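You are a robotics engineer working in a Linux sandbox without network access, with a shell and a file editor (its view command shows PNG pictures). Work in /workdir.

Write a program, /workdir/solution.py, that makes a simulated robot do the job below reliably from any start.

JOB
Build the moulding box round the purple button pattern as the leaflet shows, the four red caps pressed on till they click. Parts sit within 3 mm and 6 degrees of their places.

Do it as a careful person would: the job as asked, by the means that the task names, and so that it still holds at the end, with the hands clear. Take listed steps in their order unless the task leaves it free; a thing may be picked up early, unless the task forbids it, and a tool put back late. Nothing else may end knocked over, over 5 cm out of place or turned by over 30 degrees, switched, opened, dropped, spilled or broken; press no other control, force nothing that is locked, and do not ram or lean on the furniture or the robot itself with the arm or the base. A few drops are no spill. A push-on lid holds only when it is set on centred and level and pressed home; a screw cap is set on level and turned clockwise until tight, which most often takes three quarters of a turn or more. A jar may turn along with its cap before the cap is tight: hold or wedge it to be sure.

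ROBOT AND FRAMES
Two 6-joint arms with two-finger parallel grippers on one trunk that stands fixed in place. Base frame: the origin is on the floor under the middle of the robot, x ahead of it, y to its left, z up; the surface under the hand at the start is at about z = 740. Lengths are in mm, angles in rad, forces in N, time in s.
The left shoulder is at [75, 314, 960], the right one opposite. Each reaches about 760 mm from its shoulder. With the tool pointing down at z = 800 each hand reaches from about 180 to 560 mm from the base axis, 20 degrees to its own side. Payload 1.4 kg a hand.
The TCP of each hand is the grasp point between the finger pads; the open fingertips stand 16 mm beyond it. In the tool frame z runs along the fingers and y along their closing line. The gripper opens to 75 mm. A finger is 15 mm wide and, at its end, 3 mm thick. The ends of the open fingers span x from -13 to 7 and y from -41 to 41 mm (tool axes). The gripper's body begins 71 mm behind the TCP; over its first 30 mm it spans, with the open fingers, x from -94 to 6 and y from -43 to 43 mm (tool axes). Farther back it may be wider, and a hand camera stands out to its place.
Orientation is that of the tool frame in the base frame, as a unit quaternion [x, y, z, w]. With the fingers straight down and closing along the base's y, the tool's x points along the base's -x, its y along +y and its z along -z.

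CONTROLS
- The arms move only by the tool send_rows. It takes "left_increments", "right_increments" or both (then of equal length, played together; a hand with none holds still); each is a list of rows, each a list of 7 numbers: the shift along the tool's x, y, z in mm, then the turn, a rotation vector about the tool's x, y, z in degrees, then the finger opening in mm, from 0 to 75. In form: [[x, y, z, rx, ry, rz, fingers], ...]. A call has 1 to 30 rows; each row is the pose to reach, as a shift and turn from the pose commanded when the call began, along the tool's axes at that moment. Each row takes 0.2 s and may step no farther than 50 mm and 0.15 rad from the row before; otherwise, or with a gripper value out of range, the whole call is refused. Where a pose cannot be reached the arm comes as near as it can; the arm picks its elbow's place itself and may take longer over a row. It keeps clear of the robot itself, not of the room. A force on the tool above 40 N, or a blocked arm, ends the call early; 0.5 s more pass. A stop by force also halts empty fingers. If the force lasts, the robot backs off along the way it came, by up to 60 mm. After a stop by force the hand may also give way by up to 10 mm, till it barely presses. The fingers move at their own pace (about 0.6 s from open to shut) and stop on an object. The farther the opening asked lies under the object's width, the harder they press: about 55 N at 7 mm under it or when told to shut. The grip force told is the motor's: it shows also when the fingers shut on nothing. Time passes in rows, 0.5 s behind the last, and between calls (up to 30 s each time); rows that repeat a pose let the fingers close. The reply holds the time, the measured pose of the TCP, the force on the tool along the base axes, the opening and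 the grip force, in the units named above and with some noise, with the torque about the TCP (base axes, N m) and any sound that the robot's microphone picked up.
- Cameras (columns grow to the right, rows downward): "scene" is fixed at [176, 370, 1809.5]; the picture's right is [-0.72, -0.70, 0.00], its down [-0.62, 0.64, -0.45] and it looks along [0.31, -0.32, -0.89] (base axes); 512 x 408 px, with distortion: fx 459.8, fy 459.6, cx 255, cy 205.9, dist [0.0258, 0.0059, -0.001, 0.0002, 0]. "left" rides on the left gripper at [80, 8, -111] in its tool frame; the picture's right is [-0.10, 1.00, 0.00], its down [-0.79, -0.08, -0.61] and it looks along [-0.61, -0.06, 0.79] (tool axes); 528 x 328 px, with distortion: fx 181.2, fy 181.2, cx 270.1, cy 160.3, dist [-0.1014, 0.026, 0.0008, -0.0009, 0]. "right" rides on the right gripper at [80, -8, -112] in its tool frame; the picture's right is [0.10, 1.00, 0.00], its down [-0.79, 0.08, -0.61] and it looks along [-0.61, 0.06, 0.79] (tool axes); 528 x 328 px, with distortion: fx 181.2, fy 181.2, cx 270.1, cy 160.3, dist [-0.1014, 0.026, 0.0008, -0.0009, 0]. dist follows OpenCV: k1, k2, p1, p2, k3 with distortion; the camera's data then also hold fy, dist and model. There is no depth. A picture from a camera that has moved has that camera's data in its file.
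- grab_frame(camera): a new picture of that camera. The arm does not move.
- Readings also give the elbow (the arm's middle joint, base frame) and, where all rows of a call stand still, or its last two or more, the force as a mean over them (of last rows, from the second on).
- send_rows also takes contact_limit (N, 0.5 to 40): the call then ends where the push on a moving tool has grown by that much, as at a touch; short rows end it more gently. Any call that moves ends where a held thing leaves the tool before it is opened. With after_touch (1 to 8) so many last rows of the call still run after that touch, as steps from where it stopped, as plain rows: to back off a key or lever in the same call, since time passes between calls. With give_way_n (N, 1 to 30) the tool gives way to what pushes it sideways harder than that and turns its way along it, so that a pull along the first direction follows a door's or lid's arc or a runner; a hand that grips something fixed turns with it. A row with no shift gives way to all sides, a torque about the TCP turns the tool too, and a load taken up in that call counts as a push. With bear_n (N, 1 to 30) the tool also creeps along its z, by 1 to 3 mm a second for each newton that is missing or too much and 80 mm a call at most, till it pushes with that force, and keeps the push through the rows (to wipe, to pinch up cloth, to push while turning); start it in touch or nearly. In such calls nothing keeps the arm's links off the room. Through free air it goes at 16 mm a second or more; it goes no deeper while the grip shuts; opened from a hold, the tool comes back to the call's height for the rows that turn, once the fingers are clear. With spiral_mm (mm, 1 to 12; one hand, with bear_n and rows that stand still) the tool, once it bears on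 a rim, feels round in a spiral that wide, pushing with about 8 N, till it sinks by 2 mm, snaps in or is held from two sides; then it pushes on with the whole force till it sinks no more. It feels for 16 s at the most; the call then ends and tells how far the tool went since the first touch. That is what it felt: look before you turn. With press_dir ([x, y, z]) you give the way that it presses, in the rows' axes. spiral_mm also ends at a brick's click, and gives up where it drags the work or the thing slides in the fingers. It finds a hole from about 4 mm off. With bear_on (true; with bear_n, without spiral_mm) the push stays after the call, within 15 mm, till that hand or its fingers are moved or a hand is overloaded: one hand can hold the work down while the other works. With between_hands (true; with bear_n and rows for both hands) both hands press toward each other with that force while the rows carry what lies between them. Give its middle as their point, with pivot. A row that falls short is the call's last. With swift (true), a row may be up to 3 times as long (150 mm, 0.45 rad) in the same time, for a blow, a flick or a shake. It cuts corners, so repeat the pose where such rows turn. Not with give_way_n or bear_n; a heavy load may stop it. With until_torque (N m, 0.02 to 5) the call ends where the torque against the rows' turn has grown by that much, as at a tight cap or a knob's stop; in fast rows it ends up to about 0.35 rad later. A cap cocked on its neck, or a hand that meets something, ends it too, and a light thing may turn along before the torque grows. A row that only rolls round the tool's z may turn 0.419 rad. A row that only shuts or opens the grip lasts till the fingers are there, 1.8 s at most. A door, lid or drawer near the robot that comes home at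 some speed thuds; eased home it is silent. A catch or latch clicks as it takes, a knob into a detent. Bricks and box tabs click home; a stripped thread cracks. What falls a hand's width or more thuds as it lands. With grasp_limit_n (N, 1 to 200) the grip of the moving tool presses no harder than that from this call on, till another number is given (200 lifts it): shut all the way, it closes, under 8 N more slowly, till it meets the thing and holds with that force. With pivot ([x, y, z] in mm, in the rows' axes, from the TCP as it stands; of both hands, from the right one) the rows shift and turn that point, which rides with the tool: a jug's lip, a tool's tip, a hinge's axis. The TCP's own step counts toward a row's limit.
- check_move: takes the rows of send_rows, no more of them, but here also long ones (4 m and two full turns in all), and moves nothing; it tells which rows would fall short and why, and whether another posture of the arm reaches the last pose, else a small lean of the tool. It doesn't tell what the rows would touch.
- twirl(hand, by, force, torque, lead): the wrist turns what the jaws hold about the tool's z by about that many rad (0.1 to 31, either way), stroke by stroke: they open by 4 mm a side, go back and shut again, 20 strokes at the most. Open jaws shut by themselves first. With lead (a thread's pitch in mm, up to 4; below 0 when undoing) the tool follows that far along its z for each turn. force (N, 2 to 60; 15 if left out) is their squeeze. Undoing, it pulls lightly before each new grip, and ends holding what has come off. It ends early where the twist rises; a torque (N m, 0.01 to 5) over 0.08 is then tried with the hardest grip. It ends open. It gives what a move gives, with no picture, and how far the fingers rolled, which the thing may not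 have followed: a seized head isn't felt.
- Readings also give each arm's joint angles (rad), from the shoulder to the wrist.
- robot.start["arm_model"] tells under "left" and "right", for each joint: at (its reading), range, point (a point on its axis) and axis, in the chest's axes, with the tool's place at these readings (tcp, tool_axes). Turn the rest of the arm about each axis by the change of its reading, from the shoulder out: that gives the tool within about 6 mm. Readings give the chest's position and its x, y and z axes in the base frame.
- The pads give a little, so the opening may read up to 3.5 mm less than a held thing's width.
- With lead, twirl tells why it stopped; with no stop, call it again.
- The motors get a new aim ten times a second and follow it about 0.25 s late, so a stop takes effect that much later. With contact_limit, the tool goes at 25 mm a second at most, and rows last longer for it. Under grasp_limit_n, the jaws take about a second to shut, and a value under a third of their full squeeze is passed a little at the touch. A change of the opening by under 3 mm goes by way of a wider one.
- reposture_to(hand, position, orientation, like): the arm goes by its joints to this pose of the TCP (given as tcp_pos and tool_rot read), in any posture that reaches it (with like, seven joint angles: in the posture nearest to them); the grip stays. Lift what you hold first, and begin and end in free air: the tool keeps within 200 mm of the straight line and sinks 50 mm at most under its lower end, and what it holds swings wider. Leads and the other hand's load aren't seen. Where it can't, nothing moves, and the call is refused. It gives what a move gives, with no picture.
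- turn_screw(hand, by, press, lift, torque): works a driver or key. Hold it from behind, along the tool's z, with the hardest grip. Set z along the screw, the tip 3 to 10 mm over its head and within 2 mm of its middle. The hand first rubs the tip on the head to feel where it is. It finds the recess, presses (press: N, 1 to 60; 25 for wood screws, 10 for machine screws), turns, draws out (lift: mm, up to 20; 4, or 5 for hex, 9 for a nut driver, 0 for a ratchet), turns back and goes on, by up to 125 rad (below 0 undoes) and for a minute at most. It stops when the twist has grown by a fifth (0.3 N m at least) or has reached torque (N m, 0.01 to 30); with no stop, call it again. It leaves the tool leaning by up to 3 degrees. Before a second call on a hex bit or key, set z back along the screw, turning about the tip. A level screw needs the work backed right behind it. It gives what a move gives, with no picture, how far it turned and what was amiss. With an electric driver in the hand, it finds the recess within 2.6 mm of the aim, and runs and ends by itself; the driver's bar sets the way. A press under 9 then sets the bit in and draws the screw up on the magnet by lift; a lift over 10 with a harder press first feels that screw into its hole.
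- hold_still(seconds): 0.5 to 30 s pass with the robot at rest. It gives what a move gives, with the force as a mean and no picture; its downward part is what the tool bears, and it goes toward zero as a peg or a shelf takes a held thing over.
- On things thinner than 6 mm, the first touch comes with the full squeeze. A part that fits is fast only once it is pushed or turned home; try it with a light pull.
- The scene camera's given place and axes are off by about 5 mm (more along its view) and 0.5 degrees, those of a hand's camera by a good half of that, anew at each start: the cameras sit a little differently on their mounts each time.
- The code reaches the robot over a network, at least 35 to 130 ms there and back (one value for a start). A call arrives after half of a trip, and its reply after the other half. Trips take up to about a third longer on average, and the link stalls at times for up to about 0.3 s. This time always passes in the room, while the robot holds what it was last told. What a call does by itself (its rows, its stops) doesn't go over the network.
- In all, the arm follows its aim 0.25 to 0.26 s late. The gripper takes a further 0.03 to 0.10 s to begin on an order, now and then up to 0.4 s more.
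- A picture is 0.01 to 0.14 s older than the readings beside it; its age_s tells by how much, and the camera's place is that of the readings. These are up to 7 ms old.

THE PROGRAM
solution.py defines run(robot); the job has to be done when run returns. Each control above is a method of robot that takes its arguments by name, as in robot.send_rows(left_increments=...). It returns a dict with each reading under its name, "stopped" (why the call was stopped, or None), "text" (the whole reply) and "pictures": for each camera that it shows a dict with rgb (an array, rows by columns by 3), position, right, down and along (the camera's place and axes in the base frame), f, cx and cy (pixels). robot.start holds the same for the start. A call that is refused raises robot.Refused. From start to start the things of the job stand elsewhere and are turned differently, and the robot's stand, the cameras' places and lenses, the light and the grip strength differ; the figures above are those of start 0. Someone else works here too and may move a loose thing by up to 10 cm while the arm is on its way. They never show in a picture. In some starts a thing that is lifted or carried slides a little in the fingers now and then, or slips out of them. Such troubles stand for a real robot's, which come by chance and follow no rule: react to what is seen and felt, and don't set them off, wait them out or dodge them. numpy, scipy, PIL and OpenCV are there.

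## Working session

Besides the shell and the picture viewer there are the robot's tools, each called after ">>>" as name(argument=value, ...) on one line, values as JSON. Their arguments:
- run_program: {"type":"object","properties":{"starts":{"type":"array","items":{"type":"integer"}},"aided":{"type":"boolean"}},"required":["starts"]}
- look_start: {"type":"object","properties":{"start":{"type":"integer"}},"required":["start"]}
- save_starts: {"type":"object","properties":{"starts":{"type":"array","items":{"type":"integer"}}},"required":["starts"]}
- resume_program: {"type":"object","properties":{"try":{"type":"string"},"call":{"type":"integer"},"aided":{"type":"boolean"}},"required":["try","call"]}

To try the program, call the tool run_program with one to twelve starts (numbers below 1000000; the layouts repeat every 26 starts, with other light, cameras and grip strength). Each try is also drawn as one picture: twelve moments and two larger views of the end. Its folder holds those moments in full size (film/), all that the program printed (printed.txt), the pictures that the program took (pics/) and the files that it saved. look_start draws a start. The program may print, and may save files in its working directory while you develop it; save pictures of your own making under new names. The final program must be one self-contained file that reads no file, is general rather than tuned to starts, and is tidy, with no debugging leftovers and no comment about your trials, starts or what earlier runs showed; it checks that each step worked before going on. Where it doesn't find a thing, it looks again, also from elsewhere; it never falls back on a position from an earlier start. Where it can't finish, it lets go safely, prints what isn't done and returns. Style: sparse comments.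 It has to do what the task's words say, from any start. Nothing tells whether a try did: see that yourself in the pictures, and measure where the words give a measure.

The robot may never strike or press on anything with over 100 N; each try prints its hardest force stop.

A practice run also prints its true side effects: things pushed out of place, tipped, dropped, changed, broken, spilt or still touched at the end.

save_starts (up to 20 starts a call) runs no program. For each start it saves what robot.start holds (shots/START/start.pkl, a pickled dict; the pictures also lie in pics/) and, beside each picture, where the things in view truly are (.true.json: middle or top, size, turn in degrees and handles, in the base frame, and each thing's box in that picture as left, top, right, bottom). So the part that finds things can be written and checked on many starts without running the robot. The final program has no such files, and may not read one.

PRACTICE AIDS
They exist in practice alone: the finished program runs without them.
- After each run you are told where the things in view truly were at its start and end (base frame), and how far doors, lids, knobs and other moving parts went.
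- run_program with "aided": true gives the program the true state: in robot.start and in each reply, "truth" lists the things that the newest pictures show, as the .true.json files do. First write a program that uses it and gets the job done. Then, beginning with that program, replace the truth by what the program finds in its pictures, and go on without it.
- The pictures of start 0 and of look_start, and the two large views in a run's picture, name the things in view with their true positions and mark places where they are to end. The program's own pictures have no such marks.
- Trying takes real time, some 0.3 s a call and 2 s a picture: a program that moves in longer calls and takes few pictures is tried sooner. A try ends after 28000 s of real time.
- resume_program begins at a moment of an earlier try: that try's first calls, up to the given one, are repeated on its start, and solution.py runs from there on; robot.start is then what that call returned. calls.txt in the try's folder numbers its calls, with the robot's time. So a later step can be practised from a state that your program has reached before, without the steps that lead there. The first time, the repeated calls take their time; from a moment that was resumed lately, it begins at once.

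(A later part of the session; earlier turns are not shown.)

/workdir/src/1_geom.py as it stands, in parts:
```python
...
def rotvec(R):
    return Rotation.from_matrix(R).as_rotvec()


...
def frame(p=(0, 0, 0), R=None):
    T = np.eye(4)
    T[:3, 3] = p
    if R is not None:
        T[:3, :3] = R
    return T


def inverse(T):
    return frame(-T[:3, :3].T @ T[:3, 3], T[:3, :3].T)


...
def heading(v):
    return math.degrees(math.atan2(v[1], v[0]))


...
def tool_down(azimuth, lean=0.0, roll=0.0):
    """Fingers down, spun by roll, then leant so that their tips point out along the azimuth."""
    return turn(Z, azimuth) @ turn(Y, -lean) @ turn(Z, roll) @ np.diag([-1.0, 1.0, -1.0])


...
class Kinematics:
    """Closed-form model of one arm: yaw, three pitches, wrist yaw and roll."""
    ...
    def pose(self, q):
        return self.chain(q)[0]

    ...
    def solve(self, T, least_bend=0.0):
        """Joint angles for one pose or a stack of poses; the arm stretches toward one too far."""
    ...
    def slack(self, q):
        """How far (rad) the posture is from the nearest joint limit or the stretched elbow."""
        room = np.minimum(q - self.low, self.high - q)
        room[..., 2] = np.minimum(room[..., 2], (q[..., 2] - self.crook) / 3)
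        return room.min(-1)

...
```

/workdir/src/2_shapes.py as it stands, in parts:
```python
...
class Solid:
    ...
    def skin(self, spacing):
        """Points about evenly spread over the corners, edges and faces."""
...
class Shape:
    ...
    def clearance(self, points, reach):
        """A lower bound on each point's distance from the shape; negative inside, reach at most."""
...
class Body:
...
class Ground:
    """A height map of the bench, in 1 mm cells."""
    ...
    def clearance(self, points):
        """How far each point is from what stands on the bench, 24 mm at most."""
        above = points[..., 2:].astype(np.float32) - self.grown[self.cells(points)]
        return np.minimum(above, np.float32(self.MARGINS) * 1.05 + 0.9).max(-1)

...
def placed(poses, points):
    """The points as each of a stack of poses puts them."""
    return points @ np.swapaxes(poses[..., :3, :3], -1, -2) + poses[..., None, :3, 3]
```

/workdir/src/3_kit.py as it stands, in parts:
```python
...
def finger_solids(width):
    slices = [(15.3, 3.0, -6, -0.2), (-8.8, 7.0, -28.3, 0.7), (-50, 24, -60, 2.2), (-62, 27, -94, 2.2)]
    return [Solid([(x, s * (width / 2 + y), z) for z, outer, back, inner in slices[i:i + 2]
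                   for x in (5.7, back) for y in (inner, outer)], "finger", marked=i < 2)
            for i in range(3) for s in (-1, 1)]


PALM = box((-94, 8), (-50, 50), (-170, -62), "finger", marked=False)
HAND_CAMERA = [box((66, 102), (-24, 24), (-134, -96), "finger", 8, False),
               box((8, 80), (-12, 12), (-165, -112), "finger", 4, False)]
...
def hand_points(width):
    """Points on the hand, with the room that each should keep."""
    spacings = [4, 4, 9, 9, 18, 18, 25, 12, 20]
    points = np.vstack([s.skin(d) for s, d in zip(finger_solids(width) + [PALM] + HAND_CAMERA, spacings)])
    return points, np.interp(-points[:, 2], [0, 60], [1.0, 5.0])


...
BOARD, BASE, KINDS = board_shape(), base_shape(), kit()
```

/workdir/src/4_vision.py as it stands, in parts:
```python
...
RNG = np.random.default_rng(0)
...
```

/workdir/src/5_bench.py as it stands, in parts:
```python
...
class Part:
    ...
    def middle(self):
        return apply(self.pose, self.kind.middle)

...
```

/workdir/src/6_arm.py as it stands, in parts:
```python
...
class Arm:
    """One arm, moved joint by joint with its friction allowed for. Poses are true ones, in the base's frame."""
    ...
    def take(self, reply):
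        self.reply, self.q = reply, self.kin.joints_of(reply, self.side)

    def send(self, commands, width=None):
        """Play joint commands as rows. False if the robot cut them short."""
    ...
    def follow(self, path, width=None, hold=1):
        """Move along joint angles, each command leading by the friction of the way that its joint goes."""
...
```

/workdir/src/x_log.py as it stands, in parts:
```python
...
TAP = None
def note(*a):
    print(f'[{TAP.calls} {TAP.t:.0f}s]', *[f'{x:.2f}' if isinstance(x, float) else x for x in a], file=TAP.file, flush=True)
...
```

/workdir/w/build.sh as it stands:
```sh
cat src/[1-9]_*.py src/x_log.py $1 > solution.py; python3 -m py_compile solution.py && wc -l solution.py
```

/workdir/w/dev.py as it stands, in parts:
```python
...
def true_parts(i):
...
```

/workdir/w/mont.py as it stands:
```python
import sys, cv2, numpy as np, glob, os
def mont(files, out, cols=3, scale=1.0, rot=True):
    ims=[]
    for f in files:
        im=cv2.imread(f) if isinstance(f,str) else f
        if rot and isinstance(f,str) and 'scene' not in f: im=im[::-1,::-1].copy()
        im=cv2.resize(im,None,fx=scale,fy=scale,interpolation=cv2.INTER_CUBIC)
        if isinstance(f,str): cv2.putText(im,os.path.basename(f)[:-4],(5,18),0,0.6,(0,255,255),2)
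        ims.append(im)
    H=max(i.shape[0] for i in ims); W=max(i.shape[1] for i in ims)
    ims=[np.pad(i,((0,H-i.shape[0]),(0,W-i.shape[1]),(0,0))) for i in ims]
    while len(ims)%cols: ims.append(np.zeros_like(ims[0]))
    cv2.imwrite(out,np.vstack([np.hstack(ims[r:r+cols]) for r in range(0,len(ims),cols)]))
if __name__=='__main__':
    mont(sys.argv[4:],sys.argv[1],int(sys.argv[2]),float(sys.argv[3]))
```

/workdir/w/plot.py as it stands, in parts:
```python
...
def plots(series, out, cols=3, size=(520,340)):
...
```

```bash
cd /workdir && grep TEXT runs/009_start0/trace.txt | cut -c1-250 | awk '{$1="";$2="";print}' | sort | uniq -c | sort -rn | head; cat > w/e2.py <<'EOF'


@logged
def run(robot):
    arm = Arm(robot, 'right'); K = arm.kin
    def raw(rows, **kw):
        arm.take(robot.send_rows(right_increments=[[*map(float, r), 10.0] for r in rows], **kw))
    q0 = np.array([0.0, 1.15, 0.24 + 0.35, 0.4, 1.57, 0]); note(K.pose(q0)[:3, 3])
    arm.follow(np.linspace(arm.q, q0, 20)[1:], 10); arm.send([q0] * 2)
    z = [0] * 6
    V = [(f'y{a}', [[0, a, 0, 0, 0, 0], z], {}) for a in (1, 0.03, 0.1, 0.3, 1)] + [(f'roll{a}', [[0, 0, 0, 0, 0, a], z], {}) for a in (0.05, 0.3, 1)]
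    V += [('hold', [[0, 1, 0, 0, 0, 0]] + [z] * 5, {}), ('slow', [[0, 0.05 * k, 0, 0, 0, 0] for k in (1, 2, 3, 4, 5, 4, 3, 2, 1, 0)], {})]
    V += [('contact', [[0, 1, 0, 0, 0, 0], z], dict(contact_limit=35)), ('give', [[0, 1, 0, 0, 0, 0], z], dict(give_way_n=30))]
    for name, rows, kw in V:
        Q = []
        for k in range(10):
            raw(rows, **kw); Q.append((arm.q - q0) * 1000)
        Q = np.array(Q); note(name, 'std', np.sqrt((np.diff(Q, axis=0) ** 2).mean(0) / 2), 'j0', Q[:, 0], 'j2', Q[:, 2].round())
EOF
sh w/build.sh w/e2.py
```

```text
     26   TEXT stops so far: 3, the hardest at 40 N
      5   TEXT stops so far: 2, the hardest at 40 N
      4   TEXT stops so far: 1, the hardest at 40 N
      1   TEXT stops so far: 3, the hardest at 40 N | stopped in row 3 (right hand): the force on the tool passed its limit at 40 N (the readings are from after the stop); the commanded pose is now the measured one
      1   TEXT stops so far: 2, the hardest at 40 N | stopped in row 5 (right hand): the force on the tool passed its limit at 40 N (the readings are from after the stop); the commanded pose is now the measured one
      1   TEXT stops so far: 1, the hardest at 40 N | stopped in row 2 (right hand): the force on the tool passed its limit at 40 N (the readings are from after the stop); the commanded pose is now the measured one
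1349 solution.py
```

>>> run_program(starts=[0])

```text
start 0: the program ran to its end; ended at 153 s after 122 calls; force stops 0; side effects: none; picture: runs/010_start0/film.png
truly, at the start (base frame, mm): purple button pattern middle [369.0, 282.0, 758.0], turned 179.0 degrees; green locating cone middle [517.0, 275.0, 759.0], turned -149.0 degrees; notched mould wall middle [545.0, 275.0, 773.0], turned -90.0 degrees; short mould wall middle [425.0, 275.0, 773.0], turned -90.0 degrees; green locating cone middle [322.0, 135.0, 759.0], turned -106.0 degrees; notched mould wall middle [605.0, 275.0, 773.0], turned -90.0 degrees; short mould wall middle [485.0, 275.0, 773.0], turned -90.0 degrees; grey sprue bridge middle [370.0, -242.0, 759.0], turned -23.0 degrees; yellow sprue pin middle [521.0, -179.0, 784.0], turned -17.0 degrees; red post cap middle [569.0, -320.0, 756.0], turned -137.0 degrees; red post cap middle [323.0, 30.0, 756.0], turned -59.0 degrees; red post cap middle [605.0, -122.0, 756.0], turned -31.0 degrees; red post cap middle [351.0, -27.0, 756.0], turned -139.0 degrees; slotted mould base middle [515.0, 30.0, 786.0], turned -90.0 degrees; mould work board middle [580.0, 30.0, 757.0], turned -90.0 degrees
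truly, at the end (base frame, mm): purple button pattern middle [369.0, 282.0, 758.0], turned 179.0 degrees; green locating cone middle [517.0, 275.0, 759.0], turned -149.0 degrees; notched mould wall middle [545.0, 275.0, 773.0], turned -90.0 degrees; short mould wall middle [425.0, 275.0, 773.0], turned -90.0 degrees; green locating cone middle [322.0, 135.0, 759.0], turned -106.0 degrees; notched mould wall middle [605.0, 275.0, 773.0], turned -90.0 degrees; short mould wall middle [485.0, 275.0, 773.0], turned -90.0 degrees; grey sprue bridge middle [370.0, -242.0, 759.0], turned -23.0 degrees; yellow sprue pin middle [521.0, -179.0, 784.0], turned -17.0 degrees; red post cap middle [569.0, -320.0, 756.0], turned -137.0 degrees; red post cap middle [323.0, 30.0, 756.0], turned -59.0 degrees; red post cap middle [605.0, -122.0, 756.0], turned -31.0 degrees; red post cap middle [351.0, -27.0, 756.0], turned -139.0 degrees; mould leaflet middle [744.0, 30.0, 882.0], turned -90.0 degrees; mould work board middle [580.0, 30.0, 757.0], turned -90.0 degrees; slotted mould base middle [515.0, 30.0, 786.0], turned -90.0 degrees
cpu 1 calls 122
```

```bash
cd /workdir && cat runs/010_start0/trace.txt | cut -c1-250 | grep -v "TEXT.*joints allow" | head -60
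```

```text
[0 0s] [ 751.2  -299.77  919.33]
[12 16s] y1 std [0.22 1.96 7.47 3.35 0.09 0.19] j0 [-1.93 -1.77 -1.77 -1.77 -1.64 -2.06 -2.32 -2.18 -2.95 -3.08] j2 [49. 26. 26. 26. 23. 30. 28. 10.  2. -2.]
[22 26s] y0.03 std [0.05 0.15 0.15 0.19 0.   0.01] j0 [-3.08 -3.08 -3.08 -2.95 -2.95 -2.95 -2.95 -3.08 -2.95 -2.95] j2 [-2. -2. -2. -2. -2. -2. -2. -1. -1. -1.]
[32 37s] y0.1 std [0.28 2.61 5.85 2.76 0.07 0.18] j0 [-1.9  -1.64 -1.37 -1.64 -1.66 -1.65 -2.32 -2.06 -2.06 -1.24] j2 [ 0.  2. -3. -5. 10. -1. -4.  7.  7. 19.]
[42 47s] y0.3 std [0.35 1.69 3.53 1.76 0.1  0.26] j0 [-0.78 -1.79 -1.66 -1.51 -1.51 -1.93 -1.11 -1.11 -1.66 -1.53] j2 [16. 18.  9. 14. 14. 19. 16. 10. 12.  5.]
[52 57s] y1 std [0.46 2.39 3.9  2.32 0.62 0.23] j0 [-1.11 -1.36 -0.36 -0.94 -0.63 -0.96 -1.57 -1.44 -0.09 -0.23] j2 [ 16.  17.  19.  16.  11.   9.   7.   7.   3. -11.]
[62 68s] roll0.05 std [0.47 2.01 4.6  2.27 0.6  0.18] j0 [-0.96 -0.96 -0.5  -1.44 -1.44 -1.04 -0.45 -1.31 -1.31 -0.05] j2 [ 2.  2. 12. 16. 16.  3. 13. 16. 15. 12.]
[72 78s] roll0.3 std [0.54 1.87 4.1  1.93 0.17 0.11] j0 [-0.05 -0.71 -1.84 -0.98 -0.98 -2.11 -1.57 -1.97 -2.51 -1.57] j2 [12. 12.  2. 12. 12.  6. 10.  5. 10.  7.]
[82 88s] roll1 std [ 0.67  2.88 11.77  3.57  0.91  0.78] j0 [-2.39 -0.58 -0.27 -0.9  -0.42 -0.16 -1.73 -0.78 -0.16 -0.72] j2 [  6. -22. -19. -18. -16. -18.  17.   7.  17.  33.]
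[92 106s] hold std [0.33 0.61 1.04 0.67 0.26 0.08] j0 [-0.05 -0.85 -0.72 -0.85 -0.85 -0.85 -0.01 -0.45 -0.58 -1.18] j2 [31. 33. 32. 31. 31. 30. 33. 33. 31. 31.]
[102 132s] slow std [0.2  1.98 9.88 2.35 0.01 0.05] j0 [-0.68 -0.55 -0.95 -0.95 -0.95 -0.82 -0.28 -0.15 -0.55 -0.28] j2 [27. -2. 23. 26. 24. 12. 23. 23. 24. 19.]
[112 143s] contact std [0.48 2.19 4.74 2.45 0.45 0.08] j0 [ 0.12 -1.63 -1.23 -0.9  -0.9  -0.76 -0.63 -0.63 -1.49 -1.49] j2 [19. 12. 18. 21. 21. 20.  5.  5. 11. 16.]
[122 153s] give std [0.   0.38 0.73 0.15 0.   0.  ] j0 [-1.49 -1.49 -1.49 -1.49 -1.49 -1.49 -1.49 -1.49 -1.49 -1.49] j2 [16. 15. 14. 14. 12. 10. 10. 10. 10. 10.]
```

```bash
cd /workdir && cat > w/e2.py <<'EOF'


@logged
def run(robot):
    arm = Arm(robot, 'right'); K = arm.kin
    def play(qs, **kw):
        start = inverse(K.pose(arm.command)); t = TAP.t
        rows = [[*T[:3, 3].tolist(), *np.degrees(rotvec(T[:3, :3])).tolist(), 10.0] for T in (start @ K.pose(q) for q in qs)]
        arm.take(robot.send_rows(right_increments=rows, **kw)); arm.command = qs[-1]
        return TAP.t - t
    q0 = np.array([0.3, 0.75, 1.2, 0.8, 1.57, 0]); note(K.pose(q0)[:3, 3])
    arm.follow(np.linspace(arm.q, q0, 20)[1:], 10); arm.send([q0] * 2)
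    d = np.array([15, 50, 40, -45, 35, 35]) / 1000
    for k in range(8):
        q = q0 + RNG.uniform(-0.004, 0.004, 6)
        for s in (-1, 1):
            dt = play([q + s * d * f for f in (0, 0.6, 1, 1)], give_way_n=30); note('give', s, dt, (arm.command - arm.q) * 1000)
    note(arm.reply['text'])
    q = arm.command.copy(); st = np.array([0.7, 1, 1, -1, 1.5, 1.5]) / 1000
    for k in range(1, 25):
        dt = play([q + st * k], give_way_n=30); note('ramp', dt, (arm.command - arm.q) * 1000, (arm.q - q0) * 1000)
    for k in range(6):
        dt = play([arm.q + np.array([1, 0, 0, 0, 1, 1]) * 1e-3 * k], give_way_n=30); note('centre', dt, (arm.q - q0) * 1000)
    for k in range(3):
        for s in (-1, 1):
            dt = play([q0 + s * d * f for f in (0, 0.6, 1, 1)]); note('plain', s, dt, (arm.command - arm.q) * 1000)
    for s in (-1, 1, -1, 1):
        dt = play([q0 + s * d * f for f in (0, 0.6, 1, 1)], give_way_n=30); note('give', s, dt, (arm.command - arm.q) * 1000)
EOF
sh w/build.sh w/e2.py
```

```text
1359 solution.py
```

>>> run_program(starts=[0])

```text
start 0: the program ran to its end; ended at 68 s after 58 calls; force stops 0; side effects: none; picture: runs/011_start0/film.png
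truly, at the start (base frame, mm): purple button pattern middle [369.0, 282.0, 758.0], turned 179.0 degrees; green locating cone middle [517.0, 275.0, 759.0], turned -149.0 degrees; notched mould wall middle [545.0, 275.0, 773.0], turned -90.0 degrees; short mould wall middle [425.0, 275.0, 773.0], turned -90.0 degrees; green locating cone middle [322.0, 135.0, 759.0], turned -106.0 degrees; notched mould wall middle [605.0, 275.0, 773.0], turned -90.0 degrees; short mould wall middle [485.0, 275.0, 773.0], turned -90.0 degrees; grey sprue bridge middle [370.0, -242.0, 759.0], turned -23.0 degrees; yellow sprue pin middle [521.0, -179.0, 784.0], turned -17.0 degrees; red post cap middle [569.0, -320.0, 756.0], turned -137.0 degrees; red post cap middle [323.0, 30.0, 756.0], turned -59.0 degrees; red post cap middle [605.0, -122.0, 756.0], turned -31.0 degrees; red post cap middle [351.0, -27.0, 756.0], turned -139.0 degrees; slotted mould base middle [515.0, 30.0, 786.0], turned -90.0 degrees; mould work board middle [580.0, 30.0, 757.0], turned -90.0 degrees
truly, at the end (base frame, mm): purple button pattern middle [369.0, 282.0, 758.0], turned 179.0 degrees; green locating cone middle [517.0, 275.0, 759.0], turned -149.0 degrees; notched mould wall middle [545.0, 275.0, 773.0], turned -90.0 degrees; short mould wall middle [425.0, 275.0, 773.0], turned -90.0 degrees; green locating cone middle [322.0, 135.0, 759.0], turned -106.0 degrees; notched mould wall middle [605.0, 275.0, 773.0], turned -90.0 degrees; short mould wall middle [485.0, 275.0, 773.0], turned -90.0 degrees; grey sprue bridge middle [370.0, -242.0, 759.0], turned -23.0 degrees; yellow sprue pin middle [521.0, -179.0, 784.0], turned -17.0 degrees; red post cap middle [569.0, -320.0, 756.0], turned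 -137.0 degrees; red post cap middle [323.0, 30.0, 756.0], turned -59.0 degrees; red post cap middle [605.0, -122.0, 756.0], turned -31.0 degrees; red post cap middle [351.0, -27.0, 756.0], turned -139.0 degrees; slotted mould base middle [515.0, 30.0, 786.0], turned -90.0 degrees; mould work board middle [580.0, 30.0, 757.0], turned -90.0 degrees; mould leaflet middle [744.0, 30.0, 882.0], turned -90.0 degrees
cpu 1 calls 58
```

```bash
cd /workdir && cat runs/011_start0/trace.txt | cut -c1-250 | grep -v "TEXT.*joints allow" | head -120
```

```text
[0 0s] [ 538.3  -151.78  879.49]
[3 7s] give -1 1.40 [ -6.95 -29.   -34.45  24.03 -17.76 -15.15]
[4 8s] give 1 1.40 [  6.86  42.23 -16.39  -5.67  15.49  10.49]
[5 10s] give -1 1.40 [ -7.13 -17.35 -42.84  33.45 -19.29 -16.34]
[6 11s] give 1 1.40 [  7.31  36.1   -5.44 -17.61  14.65  14.  ]
[7 13s] give -1 1.50 [ -8.88 -20.91 -38.98  30.04 -21.2  -14.94]
[8 14s] give 1 1.40 [  8.74  42.9  -13.29 -12.17  17.95  12.76]
[9 16s] give -1 1.40 [ -5.19 -24.12 -40.98  30.47 -15.85 -14.67]
[10 17s] give 1 1.40 [  8.33  38.03  -5.96 -17.19  19.35  13.33]
[11 18s] give -1 1.40 [ -8.33 -28.13 -25.32  24.23 -20.05 -14.36]
[12 20s] give 1 1.50 [  5.87  41.37  -9.7  -12.78  14.11  12.04]
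[13 21s] give -1 1.40 [ -8.63 -23.64 -39.37  29.94 -22.11 -19.15]
[14 23s] give 1 1.40 [  8.02  42.59 -13.82 -10.87  17.38  12.98]
[15 24s] give -1 1.40 [ -7.44 -23.96 -42.96  31.25 -19.89 -17.66]
[16 26s] give 1 1.50 [  8.21  38.51  -7.64 -15.51  17.95  16.14]
[17 27s] give -1 1.40 [ -5.57 -20.17 -43.48  33.13 -14.64 -14.84]
[18 28s] give 1 1.40 [  8.55  35.4   -5.16 -18.63  18.21  13.56]
[18 28s] time_s: 28.4
left_tcp_pos: [228.4, 498.8, 1001.7]
left_tool_rot: [-0.006, 1.0, 0.005, -0.008]
left_contact_force: [-0.7, -0.7, -0.2]
left_ft_torque: [-0.01, 0.03, 0.01]
left_width: 75.2
left_finger_force: 0.1
left_joint angles: [-0.744, 0.079, 0.0, 1.662, 1.407, 1.588, -0.731]
left_elbow: [90.9, 323.5, 1224.6]
right_tcp_pos: [529.9, -152.2, 861.1]
right_tool_rot: [-0.139, 0.974, 0.023, 0.177]
right_contact_force: [1.1, -0.9, 3.5]
right_ft_torque: [0.01, 0.17, 0.11]
right_width: 9.4
right_finger_force: 0.1
right_joint angles: [0.307, 0.763, 0.0, 1.244, 0.777, 1.585, 0.023]
right_elbow: [252.8, -238.7, 1153.7]
right joints allow a turn about the tool's z of: [2.094, -2.094]
chest position: [-0.1, 0.1, 960.2]
chest axes: [[1.0, 0.0, 0.0], [0.0, 1.0, 0.0], [0.0, 0.0, 1.0]]
[19 29s] ramp 0.90 [  9.13  36.87  -5.34 -13.45  19.48  13.72] [  7.33  12.83  45.47 -29.42  14.84  23.77]
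[20 30s] ramp 0.80 [  9.72  37.52  -4.55 -13.57  21.    15.18] [  7.43  13.18  45.68 -30.31  14.82  23.81]
[21 31s] ramp 0.80 [  9.72  38.15  -7.29 -10.18  22.2   15.81] [  8.14  13.55  49.43 -34.7   15.11  24.68]
[22 32s] ramp 0.90 [ 6.19 38.63 -9.61 -9.53 13.92 11.14] [ 12.36  14.07  52.74 -36.35  24.9   30.85]
[23 33s] ramp 0.80 [  6.39  39.53  -8.77 -10.64  13.39  10.58] [ 12.86  14.17  52.91 -36.24  26.93  32.9 ]
[24 33s] ramp 0.80 [  6.7   40.18  -7.93 -10.31  14.4   12.06] [ 13.26  14.52  53.06 -37.57  27.42  32.92]
[25 34s] ramp 0.80 [  7.02  40.54 -14.3   -5.81  16.06  11.99] [ 13.63  15.16  60.43 -43.07  27.26  34.5 ]
[26 35s] ramp 0.90 [  7.51  41.78 -14.25  -4.66  17.48  13.52] [ 13.84  14.92  61.39 -45.21  27.34  34.46]
[27 36s] ramp 1.00 [  7.8   42.72 -14.41  -4.76  16.76   8.77] [ 14.26  14.99  62.54 -46.12  29.56  40.72]
[28 37s] ramp 0.80 [  8.51  42.9  -13.04  -6.29  18.33  10.96] [ 14.24  15.81  62.18 -45.59  29.48  40.03]
[29 38s] ramp 0.80 [  8.9   43.67 -11.98  -7.11  19.89  12.33] [ 14.55  16.03  62.12 -45.77  29.43  40.15]
[30 39s] ramp 0.90 [  9.09  44.22 -11.18  -7.95  21.04  13.74] [ 15.07  16.48  62.31 -45.93  29.78  40.24]
[31 39s] ramp 0.80 [  9.58  45.04 -11.6   -6.5   22.58  15.16] [ 15.28  16.66  63.73 -48.38  29.74  40.32]
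[32 40s] ramp 1.00 [  7.32  34.51 -10.91  -7.85  16.79   9.29] [ 18.24  28.19  64.04 -48.02  37.03  47.7 ]
[33 41s] ramp 0.80 [ 6.87 35.22 -9.78 -8.69 16.47 11.16] [ 19.38  28.48  63.91 -48.19  38.85  47.33]
[34 42s] ramp 0.80 [ 7.48 36.06 -9.61 -6.52 17.73 11.38] [ 19.47  28.65  64.75 -51.36  39.09  48.61]
[35 43s] ramp 0.90 [  7.08  37.41 -15.73  -3.58  19.1   12.51] [ 20.57  28.29  71.86 -55.3   39.22  48.97]
[36 44s] ramp 1.00 [  4.21  37.83 -14.88  -4.65  11.22   7.42] [ 24.14  28.87  72.01 -55.22  48.6   55.56]
[37 45s] ramp 0.80 [  4.76  38.64 -13.86  -5.52  12.75   8.86] [ 24.3   29.07  72.   -55.36  48.57  55.63]
[38 46s] ramp 0.80 [  5.51  38.98 -13.34  -6.39  14.25  10.37] [ 24.24  29.72  72.48 -55.49  48.57  55.62]
[39 46s] ramp 0.90 [  5.85  38.06 -13.36  -6.95  14.69  11.59] [ 24.6   31.65  73.49 -55.93  49.62  55.89]
[40 47s] ramp 0.70 [  6.12  35.79 -12.41  -7.18  16.25  13.59] [ 25.03  34.92  73.54 -56.7   49.57  55.4 ]
[41 48s] ramp 0.90 [  6.82  36.61 -11.43  -8.09  17.75  15.09] [ 25.03  35.09  73.57 -56.79  49.57  55.4 ]
[42 49s] ramp 0.80 [ 6.27 37.   -9.28 -7.8  14.07  9.13] [ 26.28  35.71  72.42 -58.08  54.75  62.85]
[43 50s] centre 0.80 [ 25.58  34.04  77.27 -56.44  53.61  61.4 ]
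[44 50s] centre 0.80 [ 25.63  33.64  84.35 -56.4   53.22  61.55]
[45 51s] centre 0.80 [ 25.47  33.71  88.1  -55.83  53.    61.56]
[46 52s] centre 0.80 [ 25.97  33.96  91.33 -56.28  53.41  63.1 ]
[47 53s] centre 0.90 [ 26.31  34.02 103.37 -55.43  53.24  62.77]
[48 54s] centre 0.80 [ 26.41  34.21 103.72 -55.35  53.21  62.82]
[49 55s] plain -1 1.40 [ -9.58 -26.44 -36.34  32.16 -18.48 -17.68]
[50 56s] plain 1 1.40 [  2.17  30.26   6.7  -19.42  16.94   6.93]
[51 58s] plain -1 1.40 [-12.13 -24.15 -29.82  28.56 -24.24 -18.86]
[52 59s] plain 1 1.40 [  7.67  42.44  -6.36 -18.14  17.93   9.4 ]
[53 61s] plain -1 1.60 [ -9.94 -20.78 -48.72  34.07 -20.35 -21.15]
[54 62s] plain 1 1.40 [ 11.99  41.05 -17.04  -6.12  18.42  18.11]
[55 64s] give -1 1.40 [ -4.63 -19.14 -46.45  36.87 -17.84 -12.18]
[56 65s] give 1 1.40 [ 11.64  36.67  -6.58 -16.44  17.83  14.07]
[57 67s] give -1 1.50 [ -2.49 -14.94 -50.38  39.18 -18.58 -14.  ]
[58 68s] give 1 1.40 [  9.38  41.89 -16.79 -10.22  13.07  12.23]
```

```bash
cd /workdir && cat > w/e2.py <<'EOF'


@logged
def run(robot):
    arm = Arm(robot, 'right'); K = arm.kin; out = []
    def play(qs, **kw):
        start = inverse(K.pose(arm.command)); t = TAP.t
        rows = [[*T[:3, 3].tolist(), *np.degrees(rotvec(T[:3, :3])).tolist(), 10.0] for T in (start @ K.pose(q) for q in qs)]
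        arm.take(robot.send_rows(right_increments=rows, **kw)); arm.command = qs[-1]
        return TAP.t - t
    def rep(q):
        T = K.pose(q); arm.command = q
        arm.take(robot.reposture_to(hand='right', position=T[:3, 3].tolist(), orientation=Rotation.from_matrix(T[:3, :3]).as_quat().tolist(), like=[float(v) for v in np.insert(q, 2, 0)]))
    q0 = np.array([0.3, 0.75, 1.2, 0.8, 1.57, 0]); rep(q0)
    d = np.array([15, 50, 40, -45, 35, 35]) / 1000
    for k in range(3):
        for s in (-1, 1):
            dt = play([q0 + s * d * f for f in (0, 0.6, 1, 1)], give_way_n=30); note('give', s, dt, (arm.command - arm.q) * 1000)
    play([arm.q] * 2, give_way_n=30)
    F = np.array([7, 30, 20, 22, 17, 14]) / 1000; mask = np.array([0, 0, 0, 1, 1, 1])
    for n in (1, 2):
        for k in range(45):
            q = arm.q.copy(); a = rng_sign = RNG.choice([-1, 1], 6) * (F + RNG.uniform(0, 0.03 / n, 6)) * mask
            play([q + a] * n + [q], give_way_n=30); out.append((f'pulse{n}', a, arm.q - q))
    for variant in range(3):
        for k in range(14):
            q = arm.q + RNG.uniform(-0.006, 0.006, 6) * mask; q_ = arm.q.copy()
            back = [[1, 1, 0, 0], [1, 1, 0.6, 0.3, 0, 0], [1, 1, 0]][variant]
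            play([q - mask * (F + 0.014) if b == 1 else q + mask * (F - 0.014 * b) for b in back] + [q], give_way_n=30)
            note('land', variant, (arm.q - q) * 1000)
    pickle.dump(out, open('out.pkl', 'wb'))
EOF
sh w/build.sh w/e2.py
```

```text
1362 solution.py
```

>>> run_program(starts=[0])

```text
start 0: the program ran to its end; ended at 184 s after 140 calls; force stops 0; side effects: none; picture: runs/012_start0/film.png
truly, at the start (base frame, mm): purple button pattern middle [369.0, 282.0, 758.0], turned 179.0 degrees; green locating cone middle [517.0, 275.0, 759.0], turned -149.0 degrees; notched mould wall middle [545.0, 275.0, 773.0], turned -90.0 degrees; short mould wall middle [425.0, 275.0, 773.0], turned -90.0 degrees; green locating cone middle [322.0, 135.0, 759.0], turned -106.0 degrees; notched mould wall middle [605.0, 275.0, 773.0], turned -90.0 degrees; short mould wall middle [485.0, 275.0, 773.0], turned -90.0 degrees; grey sprue bridge middle [370.0, -242.0, 759.0], turned -23.0 degrees; yellow sprue pin middle [521.0, -179.0, 784.0], turned -17.0 degrees; red post cap middle [569.0, -320.0, 756.0], turned -137.0 degrees; red post cap middle [323.0, 30.0, 756.0], turned -59.0 degrees; red post cap middle [605.0, -122.0, 756.0], turned -31.0 degrees; red post cap middle [351.0, -27.0, 756.0], turned -139.0 degrees; slotted mould base middle [515.0, 30.0, 786.0], turned -90.0 degrees; mould work board middle [580.0, 30.0, 757.0], turned -90.0 degrees
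truly, at the end (base frame, mm): purple button pattern middle [369.0, 282.0, 758.0], turned 179.0 degrees; green locating cone middle [517.0, 275.0, 759.0], turned -149.0 degrees; notched mould wall middle [545.0, 275.0, 773.0], turned -90.0 degrees; short mould wall middle [425.0, 275.0, 773.0], turned -90.0 degrees; green locating cone middle [322.0, 135.0, 759.0], turned -106.0 degrees; notched mould wall middle [605.0, 275.0, 773.0], turned -90.0 degrees; short mould wall middle [485.0, 275.0, 773.0], turned -90.0 degrees; grey sprue bridge middle [370.0, -242.0, 759.0], turned -23.0 degrees; yellow sprue pin middle [521.0, -179.0, 784.0], turned -17.0 degrees; red post cap middle [569.0, -320.0, 756.0], turned -137.0 degrees; red post cap middle [323.0, 30.0, 756.0], turned -59.0 degrees; red post cap middle [605.0, -122.0, 756.0], turned -31.0 degrees; red post cap middle [351.0, -27.0, 756.0], turned -139.0 degrees; slotted mould base middle [515.0, 30.0, 786.0], turned -90.0 degrees; mould work board middle [580.0, 30.0, 757.0], turned -90.0 degrees; mould leaflet middle [744.0, 30.0, 882.0], turned -90.0 degrees
cpu 2 calls 140
```

```bash
cd /workdir && cat runs/012_start0/trace.txt | cut -c1-250 | grep -v "TEXT.*joints allow" | head -120; cat > w/a2.py <<'EOF'
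exec(open('/workdir/w/dev.py').read())
from plot import plots
O=pickle.load(open('runs/012_start0/out.pkl','rb')); S=[]
for tag in ('pulse1','pulse2'):
    a=np.array([o[1] for o in O if o[0]==tag]); d=np.array([o[2] for o in O if o[0]==tag])
    S+=[(f'j{j} {tag}',[(a[:,j]*1000,d[:,j]*1000,'.')]) for j in range(3,6)]
    print(d.std(0)*1000)
plots(S,'w/a.png',cols=3,size=(500,280))
EOF
python3 w/a2.py
```

```text
[2 3s] give -1 1.80 [ -2.42 -37.38 -17.93  18.88 -18.08 -14.16]
[3 4s] give 1 1.50 [  8.31  28.35   7.3  -18.71  19.72  16.21]
[4 6s] give -1 1.40 [ -6.9  -38.61 -14.89  19.38 -20.34 -16.15]
[5 7s] give 1 1.40 [  8.87  27.54   8.02 -19.35  19.62  16.43]
[6 9s] give -1 1.40 [ -8.01 -38.16 -15.04  23.2  -16.7  -14.06]
[7 10s] give 1 1.50 [  8.32  26.21  14.21 -22.47  19.49  14.25]
[99 114s] land 0 [-1.15  0.02  0.47 -0.86 -4.74 -5.64]
[100 116s] land 0 [ 0.43 -0.48  0.81 -3.51 -2.83 -3.51]
[101 118s] land 0 [-0.64  0.11 -0.98 -1.74 -2.65 -3.53]
[102 119s] land 0 [-0.35 -0.58  0.59 -2.15 -3.25 -0.86]
[103 121s] land 0 [ 0.03  0.49 -0.06 -1.35 -2.2  -0.79]
[104 122s] land 0 [-0.15  0.15  0.37  4.04 -4.02 -2.02]
[105 124s] land 0 [ 0.52  0.12 -0.54 -2.78 -3.59 -4.65]
[106 126s] land 0 [-0.29  0.33 -1.69 -2.4  -2.6   0.81]
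[107 127s] land 0 [ 0.02 -0.6   1.98  2.39 -3.22 -3.38]
[108 129s] land 0 [ 0.18 -0.06 -0.44 -4.9  -4.13 -5.36]
[109 130s] land 0 [ 0.77 -0.02  0.06 -2.71 -3.42 -4.12]
[110 132s] land 0 [ 0.64 -0.07 -0.4  -5.48 -2.44 -2.29]
[111 134s] land 0 [-0.21 -0.09  0.84 -3.73 -3.09 -1.29]
[112 135s] land 0 [ 0.06  0.32 -0.58 -0.37 -0.99 -4.19]
[113 137s] land 1 [-0.31  0.01 -0.69 -2.65 -2.06 -3.29]
[114 139s] land 1 [-0.77 -0.46  1.53  1.55 -5.67 -4.62]
[115 141s] land 1 [ 0.2   0.08 -0.02  2.98 -2.48 -3.85]
[116 144s] land 1 [ 0.52  0.5  -1.86 -1.91 -0.59 -1.16]
[117 146s] land 1 [-0.15 -0.75  1.18 -1.78 -4.61 -1.16]
[118 148s] land 1 [ 0.73  0.37  0.23 -7.8  -0.13 -2.2 ]
[119 150s] land 1 [-0.77 -0.1   0.15  0.78 -5.57 -2.92]
[120 152s] land 1 [-0.18  0.22 -0.07 -4.33 -6.01 -1.75]
[121 154s] land 1 [-0.32 -0.33 -0.15  1.39 -3.94 -1.92]
[122 156s] land 1 [ 0.35 -0.06 -0.08 -3.14 -4.07 -0.03]
[123 158s] land 1 [-0.86 -0.47  0.07 -1.45 -3.9  -2.05]
[124 160s] land 1 [ 0.01  0.41  0.18  0.16 -3.75 -3.27]
[125 162s] land 1 [ 0.21 -0.   -0.45  0.48 -1.92 -0.63]
[126 164s] land 1 [-0.74 -0.07  0.43  2.22 -1.61 -1.37]
[127 165s] land 2 [-0.32 -0.04 -0.29 -6.15 -7.39 -5.44]
[128 167s] land 2 [-0.52 -0.06  0.36 -5.53 -8.48 -7.37]
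[129 168s] land 2 [-0.21  0.3  -0.39 -0.03 -8.15 -9.28]
[130 169s] land 2 [ 0.88  0.8  -1.16 -2.8  -5.36 -7.97]
[131 171s] land 2 [ 0.1  -1.12  1.15 -6.46 -3.94 -4.27]
[132 172s] land 2 [-0.15  0.07 -0.19 -5.11 -3.47 -4.79]
[133 174s] land 2 [ 0.64 -0.03  0.15 -8.61 -6.57 -8.48]
[134 175s] land 2 [-0.05  0.08 -0.   -8.18 -4.66 -6.37]
[135 177s] land 2 [-0.32 -0.32 -0.04 -5.98 -8.6  -7.85]
[136 178s] land 2 [ 0.67  0.18 -0.06 -6.16 -6.66 -6.04]
[137 180s] land 2 [-0.38  0.13 -1.01 -0.2  -7.11 -8.79]
[138 181s] land 2 [ 0.37 -0.34  1.04 -7.54 -6.02 -7.72]
[139 182s] land 2 [ 0.9   0.57 -0.31 -4.08 -6.41 -5.95]
[140 184s] land 2 [  0.99  -0.16   0.11 -12.38  -4.51  -8.83]
[0.7  0.25 0.51 4.75 3.58 5.9 ]
[0.71 0.36 0.63 5.95 4.61 5.  ]
```

View /workdir/w/a.png

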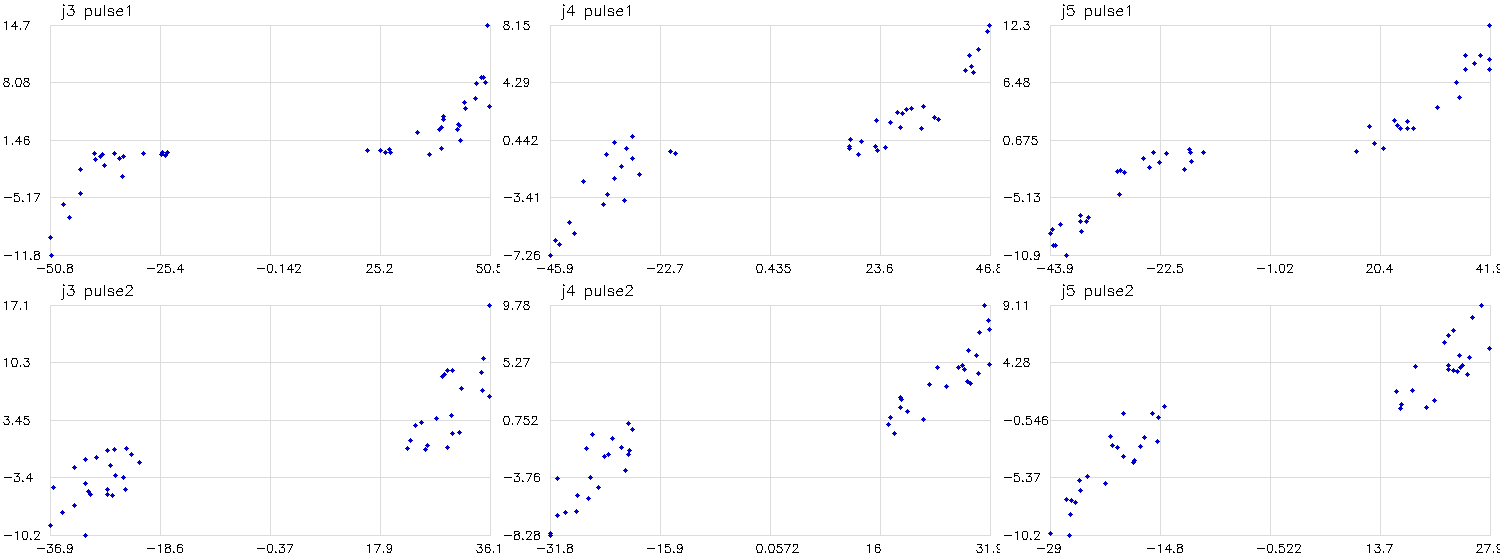

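```bash
cd /workdir && cat > w/a3.py <<'EOF'
exec(open('/workdir/w/dev.py').read())
p,n=hand_points(30); print(p.shape)
for s,d in zip(finger_solids(30) + [PALM] + HAND_CAMERA,[4, 4, 9, 9, 18, 18, 25, 12, 20]): print(len(s.skin(d)))
g=Ground([Body(BOARD),Body(BASE)]); t=time.time(); g.grown; print(time.time()-t)
P=np.array([frame(RNG.normal(size=3)*50,tool_down(0)) for _ in range(1000)])
t=time.time(); x=placed(P,p); print(time.time()-t); g.clearance(x); print(time.time()-t)
for k in KINDS.values(): print(k.name,len(k.points))
st=pickle.load(open('shots/0/start.pkl','rb')); K=Kinematics(st['arm_model']['left'],st['chest position']); print(vars(K))
P=np.tile(P,(100,1,1)); t=time.time(); K.slack(K.solve(P)); print(time.time()-t)
for i in range(26):
    b,ps=true_parts(i); print(i,b[:2],' '.join(f"{p.kind.name[:3]}({p.middle[0]+b[0]:.0f},{p.middle[1]+b[1]:.0f}{',%d'%heading(p.pose[:3,0]) if not p.kind.round else ''})" for p in sorted(ps,key=lambda p:p.kind.name) if 'wall' not in p.kind.name))
EOF
python3 w/a3.py
```

```text
(560, 3)
86
83
79
76
30
30
70
66
40
0.09425950050354004
0.04136323928833008
0.16591978073120117
pattern 260
cone 224
notched wall 240
short wall 96
cap 177
bridge 369
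pin 211
{'low': array([-2.58, -1.54,  0.03, -1.54,  0.03, -2.06]), 'high': array([3.02, 2.06, 3.05, 1.54, 3.11, 2.06]), 'base': array([ 59.9, 300.1, 960.2]), 'offset': np.float64(20.03214574032703), 'upper': np.float64(263.99897181275963), 'fore': 252.25934942441205, 'crook': 0.24023693240324995, 'link': np.float64(74.0280464879404), 'hand': array([ 43.95,   0.  , 166.27]), 'signs': array([-1.,  1., -1.])}
0.13662934303283691
0 [515.  30.] bri(370,-242,67) cap(569,-320) cap(323,30) cap(605,-122) cap(351,-27) con(517,275) con(322,135) pat(369,282,179) pin(521,-179)
1 [615.  80.] bri(660,-293,-25) cap(423,-137) cap(554,-78) cap(614,-186) cap(511,-279) con(487,-52) con(460,-266) pat(439,219,-3) pin(473,115)
2 [515.  30.] bri(574,-288,-91) cap(486,-216) cap(330,-331) cap(380,-243) cap(465,-395) con(338,158) con(355,-166) pat(334,-63,109) pin(392,-320)
3 [515. -70.] bri(383,-427,-24) cap(472,-216) cap(387,-206) cap(486,-285) cap(621,-320) con(381,55) con(606,-194) pat(328,-49,-3) pin(556,-327)
4 [565. -20.] bri(570,-308,-159) cap(706,-289) cap(677,-369) cap(404,-198) cap(427,-143) con(691,267) con(423,-285) pat(415,-20,-90) pin(349,-53)
5 [565. -20.] bri(629,-287,-127) cap(557,-160) cap(498,-193) cap(403,-95) cap(388,-153) con(454,306) con(456,102) pat(412,2,-170) pin(662,-184)
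6 [615.  80.] bri(546,-288,-118) cap(406,54) cap(435,-275) cap(656,-297) cap(483,107) con(439,108) con(542,-201) pat(463,287,-3) pin(624,-224)
7 [515.  30.] bri(597,-339,-32) cap(385,-214) cap(526,-122) cap(463,-349) cap(303,-104) con(385,-136) con(305,174) pat(343,101,135) pin(659,-253)
8 [565. 130.] bri(611,-205,-105) cap(440,-34) cap(452,-100) cap(526,-102) cap(649,-16) con(406,280) con(520,-231) pat(413,187,-105) pin(483,-153)
9 [565. -20.] bri(658,-357,-85) cap(570,-252) cap(509,-382) cap(561,-201) cap(575,-353) con(580,125) con(462,-356) pat(411,-294,154) pin(651,-191)
10 [515. 130.] bri(629,-212,-164) cap(306,162) cap(308,69) cap(498,-6) cap(466,-104) con(399,84) con(324,207) pat(336,285,-177) pin(362,-45)
11 [465. -20.] bri(498,-339,96) cap(563,-188) cap(390,-369) cap(298,-158) cap(569,-329) con(253,-147) con(456,-215) pat(315,-20,-90) pin(344,-384)
12 [565.  80.] bri(696,-244,97) cap(376,-59) cap(582,-324) cap(663,-74) cap(556,-226) con(453,-59) con(480,-187) pat(407,87,61) pin(388,-136)
13 [515. -70.] bri(621,-392,-120) cap(319,-174) cap(477,-343) cap(481,-287) cap(364,-435) con(298,-78) con(447,-213) pat(365,57,-73) pin(537,-231)
14 [515. -70.] bri(605,-387,-91) cap(310,-152) cap(322,-308) cap(399,-247) cap(399,-446) con(406,246) con(400,-208) pat(345,46,-148) pin(329,-390)
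15 [465.  30.] bri(295,-83,-115) cap(413,-116) cap(468,-286) cap(441,-234) cap(481,-346) con(313,39) con(407,165) pat(286,188,-63) pin(520,-291)
16 [565.  80.] bri(647,-180,165) cap(439,-211) cap(609,-324) cap(545,-131) cap(444,134) con(402,338) con(368,285) pat(385,44,-80) pin(436,-279)
17 [565.  80.] bri(522,-174,-179) cap(407,-160) cap(574,-286) cap(607,-57) cap(645,-163) con(621,205) con(423,97) pat(412,265,-83) pin(373,-41)
18 [615. -70.] bri(703,-461,111) cap(551,-378) cap(537,-212) cap(702,-318) cap(409,-245) con(512,245) con(504,-63) pat(452,155,17) pin(492,-310)
19 [565.  80.] bri(688,-251,-113) cap(546,-169) cap(506,-59) cap(461,-263) cap(357,-140) con(508,303) pat(420,-5,-148) pin(667,-93)
20 [515. -20.] bri(633,-331,-153) cap(591,-184) cap(305,-158) cap(306,-240) cap(434,-153) con(361,295) con(618,-252) pat(346,66,-63) pin(466,-387)
21 [565.  80.] bri(526,-284,-83) cap(648,-192) cap(590,-299) cap(356,173) cap(537,-132) con(383,247) con(565,223) pat(412,-203,-78) pin(449,-280)
22 [565. 130.] bri(564,-68,-107) cap(463,-95) cap(670,-207) cap(416,-2) cap(456,-195) con(622,375) con(425,-287) pat(414,273,-8) pin(376,-194)
23 [565. -20.] bri(501,-313,-16) cap(559,-194) cap(608,-380) cap(463,-203) cap(415,-423) con(505,219) con(577,-152) pat(385,-32,-135) pin(451,-151)
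24 [565. -20.] bri(619,-404,77) cap(535,-287) cap(506,-366) cap(528,-238) cap(436,-296) con(430,184) con(569,-220) pat(416,28,52) pin(411,-96)
25 [565. -20.] bri(703,-344,-82) cap(514,-371) cap(629,-264) cap(636,-387) cap(443,-267) con(444,-182) con(556,123) pat(405,136,-14) pin(390,-303)
```

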